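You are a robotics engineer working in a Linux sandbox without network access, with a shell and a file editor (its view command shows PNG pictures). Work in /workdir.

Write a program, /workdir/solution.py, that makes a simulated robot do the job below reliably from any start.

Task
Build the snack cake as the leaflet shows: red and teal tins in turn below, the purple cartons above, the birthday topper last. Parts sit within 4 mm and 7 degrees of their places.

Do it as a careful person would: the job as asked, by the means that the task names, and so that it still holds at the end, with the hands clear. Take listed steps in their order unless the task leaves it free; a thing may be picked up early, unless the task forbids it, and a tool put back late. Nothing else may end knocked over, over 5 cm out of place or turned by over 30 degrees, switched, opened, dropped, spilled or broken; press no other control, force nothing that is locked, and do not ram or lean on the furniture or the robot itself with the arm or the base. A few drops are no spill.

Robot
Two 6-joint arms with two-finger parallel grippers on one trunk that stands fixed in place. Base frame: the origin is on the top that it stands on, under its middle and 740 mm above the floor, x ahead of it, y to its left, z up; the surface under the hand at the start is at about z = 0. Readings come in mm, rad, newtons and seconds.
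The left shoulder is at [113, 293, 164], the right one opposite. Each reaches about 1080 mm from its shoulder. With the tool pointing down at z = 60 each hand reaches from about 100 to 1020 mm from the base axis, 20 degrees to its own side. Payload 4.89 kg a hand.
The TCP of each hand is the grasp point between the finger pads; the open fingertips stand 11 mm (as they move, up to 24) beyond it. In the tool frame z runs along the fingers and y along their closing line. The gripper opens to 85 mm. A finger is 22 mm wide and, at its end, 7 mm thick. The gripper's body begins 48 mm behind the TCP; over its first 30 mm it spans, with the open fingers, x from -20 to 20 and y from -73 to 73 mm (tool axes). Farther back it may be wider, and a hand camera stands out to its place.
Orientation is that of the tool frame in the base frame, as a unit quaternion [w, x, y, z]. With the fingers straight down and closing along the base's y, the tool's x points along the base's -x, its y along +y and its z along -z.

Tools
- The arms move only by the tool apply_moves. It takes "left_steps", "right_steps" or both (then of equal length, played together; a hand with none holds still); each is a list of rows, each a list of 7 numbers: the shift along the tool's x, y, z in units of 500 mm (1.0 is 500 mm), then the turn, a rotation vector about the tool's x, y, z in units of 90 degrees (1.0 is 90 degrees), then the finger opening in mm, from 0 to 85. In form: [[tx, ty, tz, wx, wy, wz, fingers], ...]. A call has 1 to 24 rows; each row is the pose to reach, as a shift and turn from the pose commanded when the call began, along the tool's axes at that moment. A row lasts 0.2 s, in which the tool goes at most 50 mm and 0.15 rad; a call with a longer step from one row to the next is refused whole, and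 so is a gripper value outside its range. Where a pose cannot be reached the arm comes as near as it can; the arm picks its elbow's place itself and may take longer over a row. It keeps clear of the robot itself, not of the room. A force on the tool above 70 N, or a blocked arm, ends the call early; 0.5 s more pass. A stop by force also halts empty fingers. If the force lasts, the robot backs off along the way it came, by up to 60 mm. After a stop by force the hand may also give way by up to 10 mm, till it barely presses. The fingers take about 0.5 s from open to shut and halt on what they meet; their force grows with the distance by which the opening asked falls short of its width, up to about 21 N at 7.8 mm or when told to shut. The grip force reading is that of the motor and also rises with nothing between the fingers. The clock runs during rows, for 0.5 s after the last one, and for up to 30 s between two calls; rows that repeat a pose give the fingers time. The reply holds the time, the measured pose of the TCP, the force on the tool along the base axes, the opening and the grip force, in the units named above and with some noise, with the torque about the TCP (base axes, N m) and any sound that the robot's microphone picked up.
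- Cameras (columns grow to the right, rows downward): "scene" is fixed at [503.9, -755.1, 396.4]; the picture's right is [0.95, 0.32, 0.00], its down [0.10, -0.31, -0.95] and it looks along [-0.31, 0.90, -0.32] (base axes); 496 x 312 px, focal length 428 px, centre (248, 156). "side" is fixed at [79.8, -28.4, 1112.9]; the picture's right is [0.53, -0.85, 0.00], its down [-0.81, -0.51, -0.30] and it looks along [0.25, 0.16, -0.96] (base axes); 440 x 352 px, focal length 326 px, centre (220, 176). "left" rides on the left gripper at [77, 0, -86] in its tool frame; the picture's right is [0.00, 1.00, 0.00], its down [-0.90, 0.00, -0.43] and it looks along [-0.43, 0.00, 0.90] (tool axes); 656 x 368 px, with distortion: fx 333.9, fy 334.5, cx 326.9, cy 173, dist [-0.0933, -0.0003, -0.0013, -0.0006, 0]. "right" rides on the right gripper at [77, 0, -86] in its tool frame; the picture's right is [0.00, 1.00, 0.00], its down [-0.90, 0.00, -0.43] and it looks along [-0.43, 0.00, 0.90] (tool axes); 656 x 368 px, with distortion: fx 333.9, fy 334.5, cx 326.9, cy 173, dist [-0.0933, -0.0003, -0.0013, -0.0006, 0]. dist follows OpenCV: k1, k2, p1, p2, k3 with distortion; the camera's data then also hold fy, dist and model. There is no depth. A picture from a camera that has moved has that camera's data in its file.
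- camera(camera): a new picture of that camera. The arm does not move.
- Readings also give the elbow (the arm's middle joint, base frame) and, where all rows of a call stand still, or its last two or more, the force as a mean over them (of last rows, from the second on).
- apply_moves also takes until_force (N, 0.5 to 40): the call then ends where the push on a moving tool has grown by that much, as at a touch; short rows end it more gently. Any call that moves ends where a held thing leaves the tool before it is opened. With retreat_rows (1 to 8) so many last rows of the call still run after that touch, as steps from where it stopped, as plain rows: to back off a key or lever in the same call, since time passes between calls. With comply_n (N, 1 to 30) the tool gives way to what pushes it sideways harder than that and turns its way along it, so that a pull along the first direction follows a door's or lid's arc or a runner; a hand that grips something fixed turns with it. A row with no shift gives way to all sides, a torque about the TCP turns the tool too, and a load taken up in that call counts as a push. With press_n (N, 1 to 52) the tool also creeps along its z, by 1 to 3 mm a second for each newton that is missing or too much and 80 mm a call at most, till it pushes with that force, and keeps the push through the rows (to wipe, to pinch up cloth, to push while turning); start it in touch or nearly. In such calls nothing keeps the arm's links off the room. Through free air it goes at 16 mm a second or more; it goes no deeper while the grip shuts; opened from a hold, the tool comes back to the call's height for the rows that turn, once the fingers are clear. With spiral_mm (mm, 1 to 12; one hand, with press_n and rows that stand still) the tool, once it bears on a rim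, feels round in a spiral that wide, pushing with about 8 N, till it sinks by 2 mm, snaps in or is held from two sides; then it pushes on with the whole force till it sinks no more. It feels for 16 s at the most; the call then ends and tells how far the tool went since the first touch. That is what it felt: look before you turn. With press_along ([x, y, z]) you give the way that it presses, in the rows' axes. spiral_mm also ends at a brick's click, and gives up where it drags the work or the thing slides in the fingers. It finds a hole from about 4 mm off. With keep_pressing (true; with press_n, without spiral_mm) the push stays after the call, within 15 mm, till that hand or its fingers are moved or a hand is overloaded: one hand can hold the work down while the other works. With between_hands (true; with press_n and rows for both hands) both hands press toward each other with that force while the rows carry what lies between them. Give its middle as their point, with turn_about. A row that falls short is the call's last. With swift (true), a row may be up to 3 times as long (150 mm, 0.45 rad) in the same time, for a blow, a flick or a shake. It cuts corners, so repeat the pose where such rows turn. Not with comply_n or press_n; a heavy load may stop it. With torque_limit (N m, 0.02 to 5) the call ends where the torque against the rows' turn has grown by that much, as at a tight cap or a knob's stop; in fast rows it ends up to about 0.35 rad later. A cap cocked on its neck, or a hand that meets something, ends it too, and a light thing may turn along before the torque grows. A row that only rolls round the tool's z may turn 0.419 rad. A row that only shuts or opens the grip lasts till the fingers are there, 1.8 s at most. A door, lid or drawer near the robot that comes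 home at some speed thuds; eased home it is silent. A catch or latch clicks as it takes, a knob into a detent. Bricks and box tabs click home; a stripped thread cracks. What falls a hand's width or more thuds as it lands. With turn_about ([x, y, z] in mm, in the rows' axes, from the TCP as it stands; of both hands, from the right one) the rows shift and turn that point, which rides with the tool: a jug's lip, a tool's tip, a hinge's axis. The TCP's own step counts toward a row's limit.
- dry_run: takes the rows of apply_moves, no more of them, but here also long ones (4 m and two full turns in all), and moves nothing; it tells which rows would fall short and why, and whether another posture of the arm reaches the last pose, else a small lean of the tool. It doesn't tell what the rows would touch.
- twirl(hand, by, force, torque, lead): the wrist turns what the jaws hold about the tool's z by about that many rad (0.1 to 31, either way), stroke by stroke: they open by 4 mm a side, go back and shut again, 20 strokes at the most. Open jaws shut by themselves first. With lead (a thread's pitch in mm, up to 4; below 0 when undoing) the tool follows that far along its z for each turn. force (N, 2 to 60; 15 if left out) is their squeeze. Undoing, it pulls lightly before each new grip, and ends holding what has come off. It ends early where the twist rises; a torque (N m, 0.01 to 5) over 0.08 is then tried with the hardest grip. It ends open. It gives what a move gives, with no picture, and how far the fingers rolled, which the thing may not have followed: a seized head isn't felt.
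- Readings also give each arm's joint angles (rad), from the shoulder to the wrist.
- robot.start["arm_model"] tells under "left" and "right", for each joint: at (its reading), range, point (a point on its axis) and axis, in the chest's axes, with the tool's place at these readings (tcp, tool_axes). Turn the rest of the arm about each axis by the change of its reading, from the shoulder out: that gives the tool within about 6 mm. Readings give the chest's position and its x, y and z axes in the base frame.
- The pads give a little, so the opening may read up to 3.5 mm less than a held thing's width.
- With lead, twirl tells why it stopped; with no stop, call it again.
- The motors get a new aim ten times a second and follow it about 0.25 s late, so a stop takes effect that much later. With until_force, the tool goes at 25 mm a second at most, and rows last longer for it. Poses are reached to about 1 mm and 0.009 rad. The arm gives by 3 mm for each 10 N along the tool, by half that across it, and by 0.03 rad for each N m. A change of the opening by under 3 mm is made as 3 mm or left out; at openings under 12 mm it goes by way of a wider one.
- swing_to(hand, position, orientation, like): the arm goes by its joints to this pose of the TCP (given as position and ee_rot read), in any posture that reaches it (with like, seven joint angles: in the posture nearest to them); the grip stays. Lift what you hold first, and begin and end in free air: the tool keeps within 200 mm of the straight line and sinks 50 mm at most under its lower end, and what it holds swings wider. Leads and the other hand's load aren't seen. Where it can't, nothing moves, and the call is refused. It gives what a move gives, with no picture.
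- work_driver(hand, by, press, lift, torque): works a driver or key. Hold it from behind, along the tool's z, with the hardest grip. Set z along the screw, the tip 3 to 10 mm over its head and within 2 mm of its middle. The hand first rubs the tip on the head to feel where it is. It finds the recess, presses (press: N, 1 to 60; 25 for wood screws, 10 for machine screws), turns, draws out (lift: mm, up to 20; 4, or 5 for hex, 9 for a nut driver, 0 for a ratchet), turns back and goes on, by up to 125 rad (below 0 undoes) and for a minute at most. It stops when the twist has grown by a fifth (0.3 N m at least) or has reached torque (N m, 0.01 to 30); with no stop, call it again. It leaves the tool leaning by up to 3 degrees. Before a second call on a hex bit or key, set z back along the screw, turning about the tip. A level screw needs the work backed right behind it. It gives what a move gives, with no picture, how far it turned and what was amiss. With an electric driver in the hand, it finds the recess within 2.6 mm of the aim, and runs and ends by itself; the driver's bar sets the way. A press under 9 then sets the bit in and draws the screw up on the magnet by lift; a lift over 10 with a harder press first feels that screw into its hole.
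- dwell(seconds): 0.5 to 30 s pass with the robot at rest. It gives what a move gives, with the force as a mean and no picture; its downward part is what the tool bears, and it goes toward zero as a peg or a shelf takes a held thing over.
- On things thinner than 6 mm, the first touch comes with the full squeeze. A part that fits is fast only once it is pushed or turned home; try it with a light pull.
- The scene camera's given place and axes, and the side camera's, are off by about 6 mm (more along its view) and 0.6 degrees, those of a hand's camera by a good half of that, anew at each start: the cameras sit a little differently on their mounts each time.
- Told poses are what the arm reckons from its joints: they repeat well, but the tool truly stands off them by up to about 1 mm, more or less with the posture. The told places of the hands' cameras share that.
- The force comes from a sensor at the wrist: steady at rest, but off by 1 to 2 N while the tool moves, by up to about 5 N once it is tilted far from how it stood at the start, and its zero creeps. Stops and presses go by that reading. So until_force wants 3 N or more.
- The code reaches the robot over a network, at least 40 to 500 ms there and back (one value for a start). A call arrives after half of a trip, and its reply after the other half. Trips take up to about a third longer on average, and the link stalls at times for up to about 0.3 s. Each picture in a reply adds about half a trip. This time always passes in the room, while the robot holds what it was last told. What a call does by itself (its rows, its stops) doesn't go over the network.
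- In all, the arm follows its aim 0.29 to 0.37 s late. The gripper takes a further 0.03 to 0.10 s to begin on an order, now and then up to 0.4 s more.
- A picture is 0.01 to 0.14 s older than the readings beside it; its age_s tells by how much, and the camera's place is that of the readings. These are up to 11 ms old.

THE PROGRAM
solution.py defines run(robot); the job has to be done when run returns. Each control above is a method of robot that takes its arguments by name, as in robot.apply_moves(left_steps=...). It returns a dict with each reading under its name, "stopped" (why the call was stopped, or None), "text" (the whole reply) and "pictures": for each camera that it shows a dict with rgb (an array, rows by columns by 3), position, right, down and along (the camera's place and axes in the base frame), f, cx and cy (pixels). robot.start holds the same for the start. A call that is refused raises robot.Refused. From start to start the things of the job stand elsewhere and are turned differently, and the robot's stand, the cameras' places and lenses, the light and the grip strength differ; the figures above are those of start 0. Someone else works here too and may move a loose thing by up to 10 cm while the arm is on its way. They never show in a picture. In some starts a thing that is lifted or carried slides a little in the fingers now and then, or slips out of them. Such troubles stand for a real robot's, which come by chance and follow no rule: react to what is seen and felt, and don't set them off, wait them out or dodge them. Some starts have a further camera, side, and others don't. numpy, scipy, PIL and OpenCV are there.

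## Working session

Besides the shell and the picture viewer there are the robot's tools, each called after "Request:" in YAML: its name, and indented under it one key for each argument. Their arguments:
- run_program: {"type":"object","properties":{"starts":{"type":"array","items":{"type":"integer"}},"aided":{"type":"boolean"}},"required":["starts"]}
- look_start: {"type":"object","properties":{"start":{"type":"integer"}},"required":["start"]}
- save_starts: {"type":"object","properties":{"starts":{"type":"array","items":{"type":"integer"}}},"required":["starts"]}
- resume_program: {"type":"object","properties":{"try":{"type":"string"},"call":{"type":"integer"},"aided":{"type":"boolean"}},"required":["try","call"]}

Start 0 reads:
clock: 0.0
left_position: [546.2, 479.6, 337.3]
left_ee_rot: [0.0, 0.0, 1.0, 0.0]
left_force: [0.0, 0.0, 0.0]
left_moment: [0.0, 0.0, 0.0]
left_finger_gap: 85.2
left_grasp_force: 0.1
left_joint angles: [-0.398, -0.049, 0.0, 1.642, 1.595, 1.571, -0.398]
left_elbow: [44.0, 406.0, 589.1]
right_position: [553.6, -92.3, 304.1]
right_ee_rot: [0.002, 0.0, 1.0, 0.001]
right_force: [0.0, 0.0, 0.0]
right_moment: [0.0, 0.0, 0.0]
right_finger_gap: 85.2
right_grasp_force: 0.0
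right_joint angles: [0.358, 0.202, 0.0, 1.456, 1.662, 1.571, 0.358]
right_elbow: [138.1, -382.8, 580.2]
chest position: [0.1, -0.1, 164.0]
chest axes: [[1.0, 0.0004, 0.0], [-0.0004, 1.0, 0.0], [0.0, 0.0, 1.0]]
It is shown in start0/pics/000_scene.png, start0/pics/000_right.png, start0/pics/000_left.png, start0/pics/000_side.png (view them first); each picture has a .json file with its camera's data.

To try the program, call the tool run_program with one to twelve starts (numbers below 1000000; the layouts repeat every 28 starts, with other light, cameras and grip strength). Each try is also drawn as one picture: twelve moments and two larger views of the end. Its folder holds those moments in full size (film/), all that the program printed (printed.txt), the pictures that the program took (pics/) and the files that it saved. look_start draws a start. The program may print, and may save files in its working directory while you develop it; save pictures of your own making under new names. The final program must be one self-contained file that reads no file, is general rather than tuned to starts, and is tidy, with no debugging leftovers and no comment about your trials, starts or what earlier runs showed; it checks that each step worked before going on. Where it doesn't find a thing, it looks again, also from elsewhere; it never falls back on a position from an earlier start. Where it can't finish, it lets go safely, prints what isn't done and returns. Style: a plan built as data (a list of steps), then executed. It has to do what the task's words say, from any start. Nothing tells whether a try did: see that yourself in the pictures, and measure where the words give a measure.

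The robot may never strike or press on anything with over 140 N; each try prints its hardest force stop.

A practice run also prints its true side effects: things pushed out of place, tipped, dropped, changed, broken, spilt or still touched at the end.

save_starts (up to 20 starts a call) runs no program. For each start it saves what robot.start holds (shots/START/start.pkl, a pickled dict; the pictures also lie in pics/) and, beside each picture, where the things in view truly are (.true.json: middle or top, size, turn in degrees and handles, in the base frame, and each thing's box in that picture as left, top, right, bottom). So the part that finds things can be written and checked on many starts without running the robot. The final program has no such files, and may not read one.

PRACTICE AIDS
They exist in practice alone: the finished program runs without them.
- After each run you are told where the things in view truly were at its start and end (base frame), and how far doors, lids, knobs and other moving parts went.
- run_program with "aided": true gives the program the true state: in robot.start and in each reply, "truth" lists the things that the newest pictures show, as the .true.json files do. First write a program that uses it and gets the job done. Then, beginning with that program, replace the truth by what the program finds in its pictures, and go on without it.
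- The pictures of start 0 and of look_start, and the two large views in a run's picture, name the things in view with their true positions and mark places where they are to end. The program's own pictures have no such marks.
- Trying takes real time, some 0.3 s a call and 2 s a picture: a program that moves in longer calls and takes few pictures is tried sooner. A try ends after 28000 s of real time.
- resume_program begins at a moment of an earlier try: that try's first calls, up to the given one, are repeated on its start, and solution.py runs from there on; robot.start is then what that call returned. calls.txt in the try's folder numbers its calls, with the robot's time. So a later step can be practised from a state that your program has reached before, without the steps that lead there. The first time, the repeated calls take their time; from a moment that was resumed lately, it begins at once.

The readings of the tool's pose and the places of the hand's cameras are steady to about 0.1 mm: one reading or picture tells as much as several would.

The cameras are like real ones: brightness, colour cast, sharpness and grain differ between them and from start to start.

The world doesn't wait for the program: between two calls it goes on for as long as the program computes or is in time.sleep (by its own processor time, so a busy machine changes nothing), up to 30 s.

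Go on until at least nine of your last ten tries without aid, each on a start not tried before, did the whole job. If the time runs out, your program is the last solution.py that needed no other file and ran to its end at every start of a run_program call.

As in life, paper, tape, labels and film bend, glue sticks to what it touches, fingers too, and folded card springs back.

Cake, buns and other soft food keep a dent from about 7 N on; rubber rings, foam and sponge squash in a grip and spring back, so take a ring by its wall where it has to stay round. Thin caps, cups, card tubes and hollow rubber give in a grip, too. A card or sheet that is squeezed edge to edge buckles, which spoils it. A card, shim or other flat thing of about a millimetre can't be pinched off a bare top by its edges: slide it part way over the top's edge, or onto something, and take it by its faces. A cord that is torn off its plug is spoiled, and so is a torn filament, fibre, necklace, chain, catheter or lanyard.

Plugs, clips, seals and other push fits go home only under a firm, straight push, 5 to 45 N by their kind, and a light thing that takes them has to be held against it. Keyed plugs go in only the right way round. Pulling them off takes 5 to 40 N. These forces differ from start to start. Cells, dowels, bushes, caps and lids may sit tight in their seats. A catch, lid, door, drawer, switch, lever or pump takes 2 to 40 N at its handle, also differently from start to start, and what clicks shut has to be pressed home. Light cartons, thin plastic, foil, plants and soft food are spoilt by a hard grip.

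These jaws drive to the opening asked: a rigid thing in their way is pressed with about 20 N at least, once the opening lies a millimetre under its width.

```bash
cd /workdir; ls -laR . | head -50; cat start0/pics/*.json; nproc; free -g; python3 -c "import cv2, scipy, numpy; print(cv2.__version__, scipy.__version__, numpy.__version__)"; pip list 2>/dev/null
```

```text
.:
total 16
drwxr-xr-x  4 agent agent 4096 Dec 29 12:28 .
drwxr-xr-x 22 root  root  4096 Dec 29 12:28 ..
drwxr-xr-x  2 agent agent 4096 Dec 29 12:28 pics
drwxr-xr-x  3 agent agent 4096 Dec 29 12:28 start0

./pics:
total 8
drwxr-xr-x 2 agent agent 4096 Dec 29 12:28 .
drwxr-xr-x 4 agent agent 4096 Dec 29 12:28 ..

./start0:
total 12
drwxr-xr-x 3 agent agent 4096 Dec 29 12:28 .
drwxr-xr-x 4 agent agent 4096 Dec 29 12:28 ..
drwxr-xr-x 2 agent agent 4096 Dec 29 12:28 pics

./start0/pics:
total 1120
drwxr-xr-x 2 agent agent   4096 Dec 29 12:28 .
drwxr-xr-x 3 agent agent   4096 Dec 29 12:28 ..
-rw-r--r-- 1 agent agent    273 Jan  1  1970 000_left.json
-rw-r--r-- 1 agent agent 234901 Jan  1  1970 000_left.png
-rw-r--r-- 1 agent agent    273 Jan  1  1970 000_right.json
-rw-r--r-- 1 agent agent 373698 Jan  1  1970 000_right.png
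-rw-r--r-- 1 agent agent    195 Jan  1  1970 000_scene.json
-rw-r--r-- 1 agent agent 234464 Jan  1  1970 000_scene.png
-rw-r--r-- 1 agent agent    192 Jan  1  1970 000_side.json
-rw-r--r-- 1 agent agent 268967 Jan  1  1970 000_side.png
{"position": [469.7, 478.6, 423.9], "right": [-0.0025, 1.0, 0.0006], "down": [0.9031, 0.0021, 0.4295], "along": [0.4295, 0.0017, -0.9031], "f": 333.9, "cx": 326.9, "cy": 173.0, "fy": 334.5, "dist": [-0.0933, -0.0003, -0.0013, -0.0006, 0], "model": "radial", "age_s": 0.084}{"position": [476.1, -92.2, 391.3], "right": [-0.0024, 1.0, 0.0016], "down": [0.9019, 0.0015, 0.4318], "along": [0.4318, 0.0025, -0.9019], "f": 333.9, "cx": 326.9, "cy": 173.0, "fy": 334.5, "dist": [-0.0933, -0.0003, -0.0013, -0.0006, 0], "model": "radial", "age_s": 0.084}{"position": [503.9, -755.1, 396.4], "right": [0.9462, 0.3237, 0.0], "down": [0.1047, -0.3061, -0.9462], "along": [-0.3063, 0.8953, -0.3235], "f": 427.9, "cx": 248.0, "cy": 156.0, "age_s": 0.085}{"position": [79.8, -28.4, 1112.9], "right": [0.5331, -0.8461, 0.0], "down": [-0.8083, -0.5093, -0.2955], "along": [0.25, 0.1575, -0.9554], "f": 326.5, "cx": 220.0, "cy": 176.0, "age_s": 0.11}2
               total        used        free      shared  buff/cache   available
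Mem:               3           0           3           0           0           3
Swap:              0           0           0
4.12.0 1.16.1 2.3.5
```

View /workdir/start0/pics/000_scene.png

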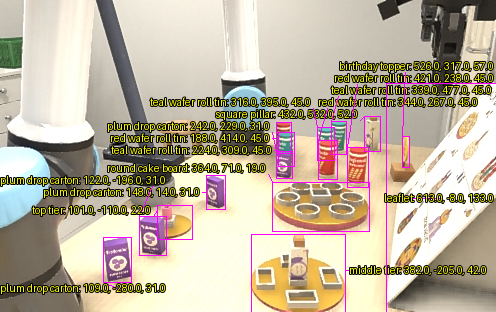

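View /workdir/start0/pics/000_right.png

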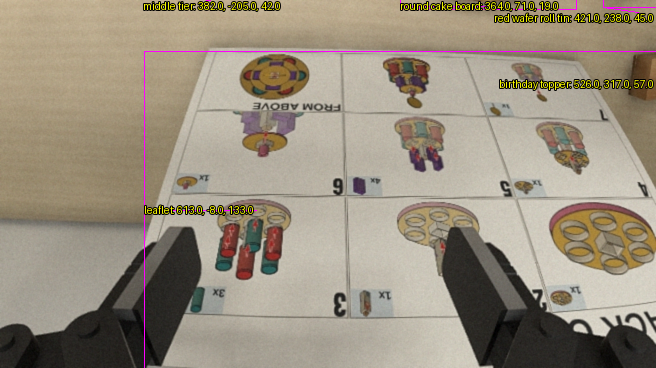

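View /workdir/start0/pics/000_left.png

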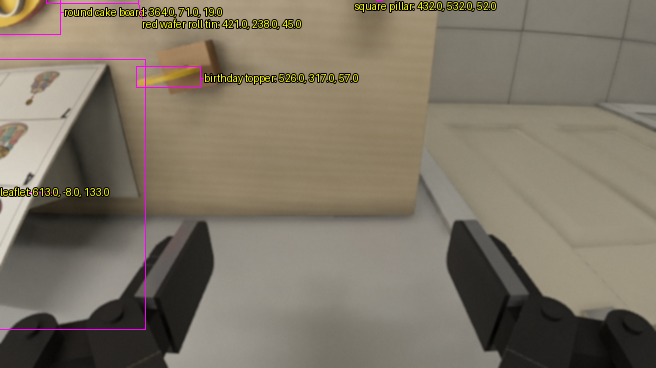

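View /workdir/start0/pics/000_side.png

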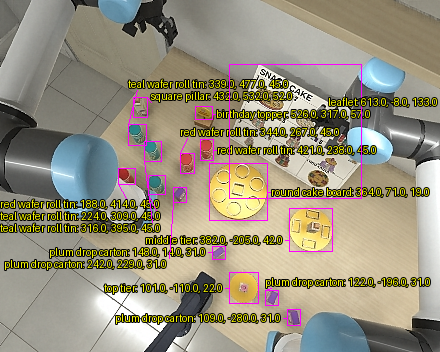

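Request:
save_starts:
  starts: [0,1,2,3,4,5,6,7,8,9,10,11,12,13,14,15,16,17,18,19]

```text
shots/0: start.pkl, pics/000_scene.true.json, pics/000_right.true.json, pics/000_left.true.json, pics/000_side.true.json
shots/1: start.pkl, pics/000_scene.true.json, pics/000_right.true.json, pics/000_left.true.json, pics/000_side.true.json
shots/2: start.pkl, pics/000_scene.true.json, pics/000_right.true.json, pics/000_left.true.json, pics/000_side.true.json
shots/3: start.pkl, pics/000_scene.true.json, pics/000_right.true.json, pics/000_left.true.json, pics/000_side.true.json
shots/4: start.pkl, pics/000_scene.true.json, pics/000_right.true.json, pics/000_left.true.json, pics/000_side.true.json
shots/5: start.pkl, pics/000_scene.true.json, pics/000_right.true.json, pics/000_left.true.json, pics/000_side.true.json
shots/6: start.pkl, pics/000_scene.true.json, pics/000_right.true.json, pics/000_left.true.json, pics/000_side.true.json
shots/7: start.pkl, pics/000_scene.true.json, pics/000_right.true.json, pics/000_left.true.json, pics/000_side.true.json
shots/8: start.pkl, pics/000_scene.true.json, pics/000_right.true.json, pics/000_left.true.json, pics/000_side.true.json
shots/9: start.pkl, pics/000_scene.true.json, pics/000_right.true.json, pics/000_left.true.json, pics/000_side.true.json
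shots/10: start.pkl, pics/000_scene.true.json, pics/000_right.true.json, pics/000_left.true.json, pics/000_side.true.json
shots/11: start.pkl, pics/000_scene.true.json, pics/000_right.true.json, pics/000_left.true.json, pics/000_side.true.json
shots/12: start.pkl, pics/000_scene.true.json, pics/000_right.true.json, pics/000_left.true.json, pics/000_side.true.json
shots/13: start.pkl, pics/000_scene.true.json, pics/000_right.true.json, pics/000_left.true.json, pics/000_side.true.json
shots/14: start.pkl, pics/000_scene.true.json, pics/000_right.true.json, pics/000_left.true.json, pics/000_side.true.json
shots/15: start.pkl, pics/000_scene.true.json, pics/000_right.true.json, pics/000_left.true.json, pics/000_side.true.json
shots/16: start.pkl, pics/000_scene.true.json, pics/000_right.true.json, pics/000_left.true.json, pics/000_side.true.json
shots/17: start.pkl, pics/000_scene.true.json, pics/000_right.true.json, pics/000_left.true.json, pics/000_side.true.json
shots/18: start.pkl, pics/000_scene.true.json, pics/000_right.true.json, pics/000_left.true.json, pics/000_side.true.json
shots/19: start.pkl, pics/000_scene.true.json, pics/000_right.true.json, pics/000_left.true.json, pics/000_side.true.json
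```

Request:
save_starts:
  starts: [20,21,22,23,24,25,26,27,28,29,30,31,32,33,34,35,36,37,38,39]

```text
shots/20: start.pkl, pics/000_scene.true.json, pics/000_right.true.json, pics/000_left.true.json, pics/000_side.true.json
shots/21: start.pkl, pics/000_scene.true.json, pics/000_right.true.json, pics/000_left.true.json, pics/000_side.true.json
shots/22: start.pkl, pics/000_scene.true.json, pics/000_right.true.json, pics/000_left.true.json, pics/000_side.true.json
shots/23: start.pkl, pics/000_scene.true.json, pics/000_right.true.json, pics/000_left.true.json, pics/000_side.true.json
shots/24: start.pkl, pics/000_scene.true.json, pics/000_right.true.json, pics/000_left.true.json, pics/000_side.true.json
shots/25: start.pkl, pics/000_scene.true.json, pics/000_right.true.json, pics/000_left.true.json, pics/000_side.true.json
shots/26: start.pkl, pics/000_scene.true.json, pics/000_right.true.json, pics/000_left.true.json, pics/000_side.true.json
shots/27: start.pkl, pics/000_scene.true.json, pics/000_right.true.json, pics/000_left.true.json, pics/000_side.true.json
shots/28: start.pkl, pics/000_scene.true.json, pics/000_right.true.json, pics/000_left.true.json, pics/000_side.true.json
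shots/29: start.pkl, pics/000_scene.true.json, pics/000_right.true.json, pics/000_left.true.json, pics/000_side.true.json
shots/30: start.pkl, pics/000_scene.true.json, pics/000_right.true.json, pics/000_left.true.json, pics/000_side.true.json
shots/31: start.pkl, pics/000_scene.true.json, pics/000_right.true.json, pics/000_left.true.json, pics/000_side.true.json
shots/32: start.pkl, pics/000_scene.true.json, pics/000_right.true.json, pics/000_left.true.json, pics/000_side.true.json
shots/33: start.pkl, pics/000_scene.true.json, pics/000_right.true.json, pics/000_left.true.json, pics/000_side.true.json
shots/34: start.pkl, pics/000_scene.true.json, pics/000_right.true.json, pics/000_left.true.json, pics/000_side.true.json
shots/35: start.pkl, pics/000_scene.true.json, pics/000_right.true.json, pics/000_left.true.json, pics/000_side.true.json
shots/36: start.pkl, pics/000_scene.true.json, pics/000_right.true.json, pics/000_left.true.json, pics/000_side.true.json
shots/37: start.pkl, pics/000_scene.true.json, pics/000_right.true.json, pics/000_left.true.json, pics/000_side.true.json
shots/38: start.pkl, pics/000_scene.true.json, pics/000_right.true.json, pics/000_left.true.json, pics/000_side.true.json
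shots/39: start.pkl, pics/000_scene.true.json, pics/000_right.true.json, pics/000_left.true.json, pics/000_side.true.json
```

```bash
cd /workdir; ls shots/0 shots/0/pics; cat shots/0/pics/000_side.true.json; echo; python3 -c "
import pickle
s=pickle.load(open('shots/0/start.pkl','rb'))
for k,v in s.items():
    if k=='pictures':
        for c,p in v.items(): print(c,{a:(b if a!='rgb' else b.shape) for a,b in p.items()})
    else: print(k,':',v)
"
```

```text
shots/0:
pics
start.pkl

shots/0/pics:
000_left.json
000_left.png
000_left.true.json
000_right.json
000_right.png
000_right.true.json
000_scene.json
000_scene.png
000_scene.true.json
000_side.json
000_side.png
000_side.true.json
{"time_s": 0.0, "things": [{"name": "round cake board", "centre": [364.0, 71.0, 19.0], "size": [200.0, 200.0, 38.0], "yaw": 19.0, "tilt": 0, "foot_top_z": [0.0, 38.0], "box": [209, 163, 267, 220]}, {"name": "square pillar", "centre": [432.0, 532.0, 52.0], "size": [30.0, 30.0, 104.0], "yaw": 123.0, "tilt": 0, "foot_top_z": [0.0, 104.0], "box": [133, 97, 147, 117]}, {"name": "red wafer roll tin", "centre": [188.0, 414.0, 45.0], "size": [42.0, 42.0, 89.0], "yaw": 19.0, "tilt": 0, "foot_top_z": [0.0, 89.0], "box": [118, 168, 135, 184]}, {"name": "teal wafer roll tin", "centre": [224.0, 309.0, 45.0], "size": [42.0, 42.0, 89.0], "yaw": -145.0, "tilt": 0, "foot_top_z": [0.0, 89.0], "box": [148, 175, 165, 194]}, {"name": "red wafer roll tin", "centre": [344.0, 267.0, 45.0], "size": [42.0, 42.0, 89.0], "yaw": 29.0, "tilt": 0, "foot_top_z": [0.0, 89.0], "box": [180, 153, 194, 173]}, {"name": "teal wafer roll tin", "centre": [339.0, 477.0, 45.0], "size": [42.0, 42.0, 89.0], "yaw": 79.0, "tilt": 0, "foot_top_z": [0.0, 89.0], "box": [128, 124, 146, 145]}, {"name": "red wafer roll tin", "centre": [421.0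, 238.0, 45.0], "size": [42.0, 42.0, 89.0], "yaw": 90.0, "tilt": 0, "foot_top_z": [0.0, 89.0], "box": [200, 139, 213, 160]}, {"name": "teal wafer roll tin", "centre": [316.0, 395.0, 45.0], "size": [42.0, 42.0, 89.0], "yaw": 19.0, "tilt": 0, "foot_top_z": [0.0, 89.0], "box": [144, 141, 161, 161]}, {"name": "middle tier", "centre": [382.0, -205.0, 42.0], "size": [144.0, 144.0, 83.0], "yaw": 20.0, "tilt": 0, "foot_top_z": [0.0, 83.0], "box": [289, 208, 332, 251]}, {"name": "plum drop carton", "centre": [148.0, 14.0, 31.0], "size": [36.0, 20.0, 62.0], "yaw": 158.0, "tilt": 0, "foot_top_z": [0.0, 62.0], "box": [212, 246, 225, 259]}, {"name": "plum drop carton", "centre": [242.0, 229.0, 31.0], "size": [36.0, 20.0, 62.0], "yaw": 176.0, "tilt": 0, "foot_top_z": [0.0, 62.0], "box": [173, 187, 186, 202]}, {"name": "plum drop carton", "centre": [109.0, -280.0, 31.0], "size": [36.0, 20.0, 62.0], "yaw": -138.0, "tilt": 0, "foot_top_z": [0.0, 62.0], "box": [287, 309, 300, 325]}, {"name": "plum drop carton", "centre": [122.0, -196.0, 31.0], "size": [36.0, 20.0, 62.0], "yaw": 5.0, "tilt": 0, "foot_top_z": [0.0, 62.0], "box": [265, 290, 278, 305]}, {"name": "top tier", "centre": [101.0, -110.0, 22.0], "size": [92.0, 92.0, 44.0], "yaw": -161.0, "tilt": 0, "foot_top_z": [0.0, 44.0], "box": [229, 272, 258, 303]}, {"name": "birthday topper", "centre": [526.0, 317.0, 57.0], "size": [64.0, 6.0, 104.0], "yaw": -80.0, "tilt": 0, "foot_top_z": [5.0, 109.0], "box": [195, 106, 212, 119]}, {"name": "leaflet", "centre": [613.0, -8.0, 133.0], "size": [420.0, 193.0, 265.0], "yaw": -91.0, "tilt": 0, "foot_top_z": [0.0, 265.0], "box": [229, 64, 361, 198]}]}
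stopped : None
text : clock: 0.0
left_position: [546.2, 479.6, 337.3]
left_ee_rot: [0.0, 0.0, 1.0, 0.0]
left_force: [0.0, 0.0, 0.0]
left_moment: [0.0, 0.0, 0.0]
left_finger_gap: 85.2
left_grasp_force: 0.1
left_joint angles: [-0.398, -0.049, 0.0, 1.642, 1.595, 1.571, -0.398]
left_elbow: [44.0, 406.0, 589.1]
right_position: [553.6, -92.3, 304.1]
right_ee_rot: [0.002, 0.0, 1.0, 0.001]
right_force: [0.0, 0.0, 0.0]
right_moment: [0.0, 0.0, 0.0]
right_finger_gap: 85.2
right_grasp_force: 0.0
right_joint angles: [0.358, 0.202, 0.0, 1.456, 1.662, 1.571, 0.358]
right_elbow: [138.1, -382.8, 580.2]
chest position: [0.1, -0.1, 164.0]
chest axes: [[1.0, 0.0004, 0.0], [-0.0004, 1.0, 0.0], [0.0, 0.0, 1.0]]
clock : 0.0
left_position : [546.2, 479.6, 337.3]
left_ee_rot : [0.0, 0.0, 1.0, 0.0]
left_force : [0.0, 0.0, 0.0]
left_moment : [0.0, 0.0, 0.0]
left_finger_gap : 85.2
left_grasp_force : 0.1
left_joint angles : [-0.398, -0.049, 0.0, 1.642, 1.595, 1.571, -0.398]
left_elbow : [44.0, 406.0, 589.1]
right_position : [553.6, -92.3, 304.1]
right_ee_rot : [0.002, 0.0, 1.0, 0.001]
right_force : [0.0, 0.0, 0.0]
right_moment : [0.0, 0.0, 0.0]
right_finger_gap : 85.2
right_grasp_force : 0.0
right_joint angles : [0.358, 0.202, 0.0, 1.456, 1.662, 1.571, 0.358]
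right_elbow : [138.1, -382.8, 580.2]
chest position : [0.1, -0.1, 164.0]
chest axes : [[1.0, 0.0004, 0.0], [-0.0004, 1.0, 0.0], [0.0, 0.0, 1.0]]
scene {'position': array([ 503.9, -755.1,  396.4]), 'right': array([0.9462, 0.3237, 0.    ]), 'down': array([ 0.1047, -0.3061, -0.9462]), 'along': array([-0.3063,  0.8953, -0.3235]), 'f': 427.9, 'cx': 248.0, 'cy': 156.0, 'age_s': 0.085, 'rgb': (312, 496, 3)}
right {'position': array([476.1, -92.2, 391.3]), 'right': array([-0.0024,  1.    ,  0.0016]), 'down': array([0.9019, 0.0015, 0.4318]), 'along': array([ 0.4318,  0.0025, -0.9019]), 'f': 333.9, 'cx': 326.9, 'cy': 173.0, 'fy': 334.5, 'dist': array([-0.0933, -0.0003, -0.0013, -0.0006,  0.    ]), 'model': 'radial', 'age_s': 0.084, 'rgb': (368, 656, 3)}
left {'position': array([469.7, 478.6, 423.9]), 'right': array([-2.5e-03,  1.0e+00,  6.0e-04]), 'down': array([0.9031, 0.0021, 0.4295]), 'along': array([ 0.4295,  0.0017, -0.9031]), 'f': 333.9, 'cx': 326.9, 'cy': 173.0, 'fy': 334.5, 'dist': array([-0.0933, -0.0003, -0.0013, -0.0006,  0.    ]), 'model': 'radial', 'age_s': 0.084, 'rgb': (368, 656, 3)}
side {'position': array([  79.8,  -28.4, 1112.9]), 'right': array([ 0.5331, -0.8461,  0.    ]), 'down': array([-0.8083, -0.5093, -0.2955]), 'along': array([ 0.25  ,  0.1575, -0.9554]), 'f': 326.5, 'cx': 220.0, 'cy': 176.0, 'age_s': 0.11, 'rgb': (352, 440, 3)}
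arm_model : {'left': {'at': [-0.39794, -0.04835, 0.0, 1.64253, 1.59453, 1.57115, -0.39759], 'range': [[-2.96706, 2.96706], [-1.65806, 1.95477], [0.0, 0.0], [0.03491, 2.86234], [-1.15192, 4.76475], [-2.96706, 2.96706], [-3.05433, 3.05433]], 'point': [[60.0, 420.0, 0.0], [113.5, 292.8, 0.0], [113.5, 292.8, 0.0], [43.8, 405.6, 424.5], [405.1, 557.4, 415.4], [454.3, 440.3, 415.4], [546.5, 479.1, 315.4]], 'axis': [[0.0, 0.0, -1.0], [-0.3874, 0.9219, 0.0], [0.0, 0.0, 0.0], [-0.3874, 0.9219, 0.0], [0.3874, -0.9219, 0.0], [0.9219, 0.3874, 0.0004], [-0.0003, -0.0004, 1.0]], 'slides': [False, False, False, False, False, False, False], 'tcp': [546.5, 479.2, 173.4], 'tool_axes': [[-1.0, -0.0003, -0.0003], [-0.0003, 1.0, 0.0004], [0.0003, 0.0004, -1.0]]}, 'right': {'at': [0.35727, 0.20263, 0.0, 1.45578, 1.66138, 1.57027, 0.35762], 'range': [[-2.96706, 2.96706], [-1.65806, 1.95477], [0.0, 0.0], [0.03491, 2.86234], [-1.15192, 4.76475], [-2.96706, 2.96706], [-3.05433, 3.05433]], 'point': [[60.0, -420.0, 0.0], [11.7, -290.7, 0.0], [11.7, -290.7, 0.0], [137.7, -383.5, 416.3], [503.5, -246.9, 382.0], [459.1, -128.0, 382.0], [553.0, -92.8, 282.3]], 'axis': [[0.0, 0.0, 1.0], [-0.3498, 0.9368, 0.0], [0.0, 0.0, 0.0], [-0.3498, 0.9368, 0.0], [0.3498, -0.9368, 0.0], [-0.9368, -0.3498, -0.003], [0.0027, 0.0015, -1.0]], 'slides': [False, False, False, False, False, False, False], 'tcp': [553.4, -92.6, 140.3], 'tool_axes': [[-1.0, 0.0002, -0.0027], [0.0002, 1.0, 0.0015], [0.0027, 0.0015, -1.0]]}}
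```

```bash
cd /workdir; python3 -c "
import pickle
for i in range(40):
    s=pickle.load(open(f'shots/{i}/start.pkl','rb'))
    print(i,s['left_position'],s['right_position'],s['chest position'],{c:(p['rgb'].shape[:2],[round(x) for x in p['position']],p['f']) for c,p in s['pictures'].items()})
"
```

```text
0 [546.2, 479.6, 337.3] [553.6, -92.3, 304.1] [0.1, -0.1, 164.0] {'scene': ((312, 496), [504, -755, 396], 427.9), 'right': ((368, 656), [476, -92, 391], 333.9), 'left': ((368, 656), [470, 479, 424], 333.9), 'side': ((352, 440), [80, -28, 1113], 326.5)}
1 [437.2, 471.8, 288.6] [474.8, -4.5, 292.3] [-0.1, 0.0, 163.9] {'scene': ((312, 496), [260, -880, 483], 393.2), 'right': ((368, 656), [398, -4, 380], 333.9), 'left': ((368, 656), [359, 472, 376], 333.9), 'side': ((352, 440), [-86, 111, 1151], 427.3)}
2 [477.3, 294.8, 294.5] [555.5, -84.1, 323.5] [-0.0, 0.1, 164.1] {'scene': ((312, 496), [436, -866, 525], 338.7), 'right': ((368, 656), [478, -84, 411], 333.9), 'left': ((368, 656), [401, 294, 382], 333.9), 'side': ((352, 440), [64, -38, 1115], 371.1)}
3 [449.9, 465.5, 324.9] [474.7, -9.9, 339.0] [-0.1, 0.2, 163.9] {'scene': ((312, 496), [386, 1302, 504], 428.6), 'right': ((368, 656), [398, -9, 426], 333.9), 'left': ((368, 656), [372, 465, 412], 333.9), 'side': ((352, 440), [91, 33, 1090], 431.6)}
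4 [602.8, 308.7, 301.0] [525.6, -196.2, 272.4] [-0.1, 0.1, 164.1] {'scene': ((312, 496), [35, -813, 454], 399.5), 'right': ((368, 656), [449, -197, 360], 333.9), 'left': ((368, 656), [527, 309, 388], 333.9), 'side': ((352, 440), [13, 2, 1062], 390.5)}
5 [519.2, 318.2, 322.4] [558.5, -51.5, 321.2] [-0.2, 0.2, 164.0] {'scene': ((312, 496), [617, 865, 444], 419.0), 'right': ((368, 656), [481, -52, 409], 333.9), 'left': ((368, 656), [444, 319, 409], 333.9), 'side': ((352, 440), [50, 55, 1187], 304.2)}
6 [208.1, 913.0, 333.1] [385.1, 48.0, 319.4] [-0.1, -0.0, 164.1] {'scene': ((312, 496), [326, 1743, 427], 428.6), 'right': ((368, 656), [309, 48, 407], 333.9), 'left': ((368, 656), [130, 913, 420], 333.9), 'side': ((352, 440), [-132, -364, 1072], 470.5)}
7 [561.0, 246.4, 243.3] [571.9, -284.4, 280.4] [0.0, -0.1, 164.1] {'scene': ((312, 496), [243, -914, 519], 360.4), 'right': ((368, 656), [494, -284, 368], 333.9), 'left': ((368, 656), [485, 246, 330], 333.9), 'side': ((352, 440), [40, -2, 1102], 363.8)}
8 [545.8, 344.0, 276.9] [552.0, -96.9, 289.3] [-0.2, -0.0, 164.0] {'scene': ((312, 496), [-96, -2, 838], 228.8), 'right': ((368, 656), [475, -98, 376], 333.9), 'left': ((368, 656), [469, 345, 364], 333.9), 'side': ((352, 440), [198, 192, 1145], 331.0)}
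9 [208.0, 917.1, 317.1] [474.0, 28.9, 319.4] [-0.1, 0.0, 163.9] {'scene': ((312, 496), [-439, 2106, 491], 428.6), 'right': ((368, 656), [396, 29, 407], 333.9), 'left': ((368, 656), [132, 917, 404], 333.9), 'side': ((352, 440), [311, 700, 1218], 307.7)}
10 [489.9, 553.1, 341.5] [473.6, 34.3, 299.9] [0.2, -0.2, 163.9] {'scene': ((312, 496), [513, -716, 496], 384.5), 'right': ((368, 656), [396, 34, 388], 333.9), 'left': ((368, 656), [414, 554, 429], 333.9), 'side': ((352, 440), [-192, 1217, 820], 483.6)}
11 [207.8, 915.5, 305.9] [653.4, -282.4, 272.7] [0.2, 0.0, 163.9] {'scene': ((312, 496), [-462, 1057, 648], 428.6), 'right': ((368, 656), [577, -282, 360], 333.9), 'left': ((368, 656), [130, 915, 393], 333.9), 'side': ((352, 440), [269, 598, 1304], 379.3)}
12 [552.4, 328.4, 282.0] [528.2, -188.8, 314.5] [-0.1, 0.1, 163.9] {'scene': ((312, 496), [101, -878, 403], 428.6), 'right': ((368, 656), [452, -190, 402], 333.9), 'left': ((368, 656), [476, 329, 369], 333.9), 'side': ((352, 440), [39, -25, 1079], 352.3)}
13 [207.9, 911.7, 281.3] [474.2, 25.1, 319.3] [-0.0, -0.1, 164.1] {'scene': ((312, 496), [-839, 1800, 476], 428.6), 'right': ((368, 656), [398, 26, 407], 333.9), 'left': ((368, 656), [131, 911, 368], 333.9), 'side': ((352, 440), [342, 537, 1163], 330.7)}
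14 [513.4, 282.1, 272.5] [474.3, 25.7, 303.7] [-0.1, -0.1, 164.0] {'scene': ((312, 496), [10, -837, 462], 428.6), 'right': ((368, 656), [398, 26, 392], 333.9), 'left': ((368, 656), [436, 281, 359], 333.9), 'side': ((352, 440), [35, 67, 1170], 429.3)}
15 [558.7, 403.5, 284.5] [551.8, -101.7, 314.0] [0.0, 0.2, 164.0] {'scene': ((312, 496), [543, -793, 358], 428.6), 'right': ((368, 656), [474, -102, 402], 333.9), 'left': ((368, 656), [483, 403, 372], 333.9), 'side': ((352, 440), [76, -119, 1050], 340.7)}
16 [540.9, 344.0, 326.7] [550.0, -112.0, 262.1] [0.2, -0.0, 164.0] {'scene': ((312, 496), [478, 881, 460], 391.5), 'right': ((368, 656), [473, -113, 349], 333.9), 'left': ((368, 656), [465, 345, 414], 333.9), 'side': ((352, 440), [-20, 111, 1078], 352.3)}
17 [275.3, 273.6, 300.2] [513.0, -282.3, 271.7] [-0.0, 0.0, 164.0] {'scene': ((312, 496), [554, 877, 532], 403.6), 'right': ((368, 656), [436, -282, 359], 333.9), 'left': ((368, 656), [199, 273, 387], 333.9), 'side': ((352, 440), [-3, -218, 1095], 378.4)}
18 [346.7, 845.3, 273.3] [383.3, 61.6, 287.6] [0.1, -0.0, 164.0] {'scene': ((312, 496), [-1260, 1874, 980], 428.6), 'right': ((368, 656), [307, 61, 375], 333.9), 'left': ((368, 656), [270, 846, 360], 333.9), 'side': ((352, 440), [338, 623, 1175], 318.0)}
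19 [532.6, 174.4, 243.4] [530.3, -182.8, 342.3] [-0.1, 0.1, 164.1] {'scene': ((312, 496), [506, -1244, 419], 428.6), 'right': ((368, 656), [453, -183, 430], 333.9), 'left': ((368, 656), [456, 175, 330], 333.9), 'side': ((352, 440), [-60, -79, 1114], 395.1)}
20 [642.2, 302.1, 319.4] [538.6, -158.3, 313.0] [-0.2, 0.0, 164.3] {'scene': ((312, 496), [-96, -2, 837], 216.6), 'right': ((368, 656), [461, -158, 401], 333.9), 'left': ((368, 656), [566, 302, 406], 333.9), 'side': ((352, 440), [214, 0, 1140], 391.4)}
21 [497.7, 382.3, 309.3] [546.0, -128.3, 265.9] [-0.1, 0.0, 164.0] {'scene': ((312, 496), [566, 819, 443], 428.6), 'right': ((368, 656), [469, -129, 354], 333.9), 'left': ((368, 656), [422, 383, 396], 333.9), 'side': ((352, 440), [-36, 99, 1082], 398.9)}
22 [628.7, 334.8, 275.0] [537.9, -158.3, 246.5] [0.1, 0.1, 164.2] {'scene': ((312, 496), [378, 1034, 527], 416.7), 'right': ((368, 656), [462, -158, 334], 333.9), 'left': ((368, 656), [551, 334, 362], 333.9), 'side': ((352, 440), [66, 83, 1157], 351.2)}
23 [557.9, 211.7, 346.8] [650.1, -330.8, 307.1] [-0.0, 0.1, 164.0] {'scene': ((312, 496), [354, 865, 457], 428.6), 'right': ((368, 656), [574, -331, 394], 333.9), 'left': ((368, 656), [480, 212, 434], 333.9), 'side': ((352, 440), [-56, 13, 1105], 446.4)}
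24 [532.3, 330.4, 344.8] [536.6, -162.2, 240.5] [-0.1, -0.0, 164.0] {'scene': ((312, 496), [6, -865, 485], 392.1), 'right': ((368, 656), [460, -162, 328], 333.9), 'left': ((368, 656), [455, 330, 432], 333.9), 'side': ((352, 440), [67, 291, 1037], 368.9)}
25 [502.7, 249.1, 284.3] [597.2, -235.6, 242.2] [0.0, 0.1, 164.1] {'scene': ((312, 496), [588, 909, 397], 428.6), 'right': ((368, 656), [520, -236, 330], 333.9), 'left': ((368, 656), [427, 248, 371], 333.9), 'side': ((352, 440), [51, 14, 1183], 269.6)}
26 [511.9, 229.3, 341.8] [637.3, -260.2, 319.3] [0.0, 0.1, 164.1] {'scene': ((312, 496), [261, 784, 472], 401.4), 'right': ((368, 656), [561, -260, 407], 333.9), 'left': ((368, 656), [434, 230, 429], 333.9), 'side': ((352, 440), [48, 163, 1030], 294.3)}
27 [415.4, 229.3, 262.2] [653.5, -281.7, 262.7] [0.1, -0.1, 164.0] {'scene': ((312, 496), [432, 926, 413], 428.6), 'right': ((368, 656), [577, -282, 350], 333.9), 'left': ((368, 656), [339, 230, 349], 333.9), 'side': ((352, 440), [45, 169, 1131], 366.4)}
28 [473.0, 405.6, 325.2] [474.8, -9.2, 269.4] [-0.0, -0.1, 164.0] {'scene': ((312, 496), [92, -736, 573], 428.6), 'right': ((368, 656), [397, -9, 357], 333.9), 'left': ((368, 656), [397, 405, 412], 333.9), 'side': ((352, 440), [-5, 160, 1115], 429.5)}
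29 [451.4, 536.3, 302.4] [558.5, -53.3, 337.4] [0.0, 0.1, 164.0] {'scene': ((312, 496), [583, -806, 468], 362.0), 'right': ((368, 656), [481, -53, 425], 333.9), 'left': ((368, 656), [375, 536, 389], 333.9), 'side': ((352, 440), [-87, 106, 1500], 483.6)}
30 [473.2, 301.3, 308.2] [535.3, -167.5, 250.4] [0.1, 0.1, 164.1] {'scene': ((312, 496), [270, 899, 384], 420.6), 'right': ((368, 656), [458, -168, 338], 333.9), 'left': ((368, 656), [397, 302, 395], 333.9), 'side': ((352, 440), [38, 122, 1106], 328.6)}
31 [449.2, 466.2, 316.5] [560.9, -13.4, 241.7] [-0.1, 0.0, 164.1] {'scene': ((312, 496), [166, -797, 463], 427.1), 'right': ((368, 656), [484, -14, 329], 333.9), 'left': ((368, 656), [373, 466, 404], 333.9), 'side': ((352, 440), [63, 897, 542], 385.2)}
32 [577.3, 364.9, 246.2] [539.6, -153.7, 328.0] [0.1, -0.0, 164.0] {'scene': ((312, 496), [117, -834, 458], 373.3), 'right': ((368, 656), [463, -154, 416], 333.9), 'left': ((368, 656), [500, 366, 333], 333.9), 'side': ((352, 440), [234, 17, 1106], 399.3)}
33 [549.4, 360.8, 308.3] [587.6, -83.9, 299.5] [0.1, -0.1, 164.1] {'scene': ((312, 496), [619, -879, 394], 384.6), 'right': ((368, 656), [510, -84, 387], 333.9), 'left': ((368, 656), [473, 360, 395], 333.9), 'side': ((352, 440), [56, 145, 1170], 326.6)}
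34 [208.0, 916.7, 298.7] [382.5, 67.4, 283.5] [-0.2, -0.1, 164.1] {'scene': ((312, 496), [617, 1304, 478], 410.5), 'right': ((368, 656), [305, 67, 371], 333.9), 'left': ((368, 656), [132, 916, 386], 333.9), 'side': ((352, 440), [97, 267, 1074], 311.0)}
35 [529.4, 186.1, 342.6] [550.5, -270.6, 299.4] [0.0, -0.3, 163.9] {'scene': ((312, 496), [235, 836, 527], 385.9), 'right': ((368, 656), [474, -270, 386], 333.9), 'left': ((368, 656), [452, 186, 430], 333.9), 'side': ((352, 440), [54, 170, 1082], 352.8)}
36 [650.4, 433.2, 295.0] [534.7, -170.7, 336.0] [-0.0, -0.0, 163.9] {'scene': ((312, 496), [462, 901, 584], 385.4), 'right': ((368, 656), [458, -170, 423], 333.9), 'left': ((368, 656), [574, 433, 380], 333.9), 'side': ((352, 440), [71, -87, 1124], 346.4)}
37 [208.3, 912.7, 315.3] [474.9, 6.1, 257.2] [0.1, 0.2, 164.0] {'scene': ((312, 496), [-110, 48, 842], 240.9), 'right': ((368, 656), [398, 6, 344], 333.9), 'left': ((368, 656), [132, 912, 402], 333.9), 'side': ((352, 440), [332, 672, 1221], 305.4)}
38 [401.1, 1044.9, 314.8] [384.0, 57.6, 316.8] [-0.1, 0.1, 164.0] {'scene': ((312, 496), [-620, 1130, 428], 346.1), 'right': ((368, 656), [308, 58, 404], 333.9), 'left': ((368, 656), [324, 1045, 402], 333.9), 'side': ((352, 440), [-120, 202, 1282], 341.7)}
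39 [206.3, 926.3, 282.6] [653.4, -282.2, 271.7] [0.1, 0.1, 164.2] {'scene': ((312, 496), [-1281, 1993, 914], 428.6), 'right': ((368, 656), [577, -282, 359], 333.9), 'left': ((368, 656), [129, 926, 370], 333.9), 'side': ((352, 440), [376, 622, 1301], 420.3)}
```

```bash
cd /workdir; mkdir -p dev; cat > dev/util.py <<'E'
import json,glob,pickle,numpy as np
def truth(i):
    T={}
    for f in glob.glob(f'/workdir/shots/{i}/pics/*.true.json'):
        for t in json.load(open(f))['things']:
            T[(t['name'],tuple(t['centre']))]=t
    return list(T.values())
def start(i): return pickle.load(open(f'/workdir/shots/{i}/start.pkl','rb'))
E
cd dev; python3 -c "
from util import *
from collections import Counter
for i in range(40):
    T=truth(i)
    c=Counter((t['name'],tuple(int(x) for x in t['size'])) for t in T)
    print(i,'; '.join(f'{n} {k[0]} {k[1]}' for k,n in sorted(c.items())))
"
python3 - <<'E'
from util import *
import cv2
ims=[]
for i in range(40):
    im=np.full((330,380,3),255,np.uint8)
    def P(x,y): return (int(230-y*0.22),int(230-x*0.22))
    for g in range(-400,1100,200):
        cv2.line(im,P(g,-1500),P(g,1500),(230,230,230)); cv2.line(im,P(-1500,g),P(1500,g),(230,230,230))
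    cv2.circle(im,P(0,0),3,(0,0,0),-1)
    cv2.circle(im,P(60,420),16,(100,100,100),1);cv2.circle(im,P(60,-420),16,(100,100,100),1)
    for t in truth(i):
        n=t['name'];col={'red':(0,0,255),'tea':(160,160,0),'plu':(160,0,120),'rou':(0,180,220),'mid':(0,140,220),'top':(0,90,220),'bir':(0,200,0),'squ':(0,0,0),'lea':(150,150,150)}.get(n[:3],(255,0,0))
        x,y,_=t['centre'];a=np.radians(t['yaw']);s=t['size']
        if n[:3] in('red','tea','rou','mid','top'): cv2.circle(im,P(x,y),int(s[0]*0.11),col,2)
        else:
            pts=[P(x+u*s[0]/2*np.cos(a)-v*s[1]/2*np.sin(a),y+u*s[0]/2*np.sin(a)+v*s[1]/2*np.cos(a)) for u,v in((1,1),(1,-1),(-1,-1),(-1,1))]
            cv2.polylines(im,[np.array(pts)],True,col,2)
    cv2.putText(im,str(i),(5,20),0,0.7,(0,0,0),2);cv2.rectangle(im,(0,0),(379,329),(0,0,0))
    ims.append(im)
for k in range(2):
    cv2.imwrite(f'lay{k}.png',np.vstack([np.hstack(ims[k*20+r*5:k*20+r*5+5]) for r in range(4)]))
E
```

```text
0 1 birthday topper (64, 6, 104); 1 leaflet (420, 193, 265); 1 middle tier (144, 144, 83); 4 plum drop carton (36, 20, 62); 3 red wafer roll tin (42, 42, 89); 1 round cake board (200, 200, 38); 1 square pillar (30, 30, 104); 3 teal wafer roll tin (42, 42, 89); 1 top tier (92, 92, 44)
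1 1 birthday topper (64, 6, 104); 1 leaflet (420, 193, 265); 1 middle tier (144, 144, 83); 4 plum drop carton (36, 20, 62); 3 red wafer roll tin (42, 42, 89); 1 round cake board (200, 200, 38); 1 square pillar (30, 30, 104); 3 teal wafer roll tin (42, 42, 89); 1 top tier (92, 92, 44)
2 1 birthday topper (64, 6, 104); 1 leaflet (420, 193, 265); 1 middle tier (144, 144, 83); 4 plum drop carton (36, 20, 62); 3 red wafer roll tin (42, 42, 89); 1 round cake board (200, 200, 38); 1 square pillar (30, 30, 104); 3 teal wafer roll tin (42, 42, 89); 1 top tier (92, 92, 44)
3 1 birthday topper (64, 6, 104); 1 leaflet (420, 193, 265); 1 middle tier (144, 144, 83); 4 plum drop carton (36, 20, 62); 3 red wafer roll tin (42, 42, 89); 1 round cake board (200, 200, 38); 1 square pillar (30, 30, 104); 3 teal wafer roll tin (42, 42, 89); 1 top tier (92, 92, 44)Traceback (most recent call last):
  File "<string>", line 6, in <module>
    c=Counter((t['name'],tuple(int(x) for x in t['size'])) for t in T)
    self.update(iterable, **kwds)
    ~~~~~~~~~~~^^^^^^^^^^^^^^^^^^
    _count_elements(self, iterable)
    ~~~~~~~~~~~~~~~^^^^^^^^^^^^^^^^
  File "<string>", line 6, in <genexpr>
    c=Counter((t['name'],tuple(int(x) for x in t['size'])) for t in T)
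                                               ~^^^^^^^^
KeyError: 'size'
Traceback (most recent call last):
  File "<stdin>", line 13, in <module>
KeyError: 'yaw'
```

View /workdir/dev/lay0.png

```text
The path /workdir/dev/lay0.png does not exist. Please provide a valid path.
```

View /workdir/dev/lay1.png

```text
The path /workdir/dev/lay1.png does not exist. Please provide a valid path.
```

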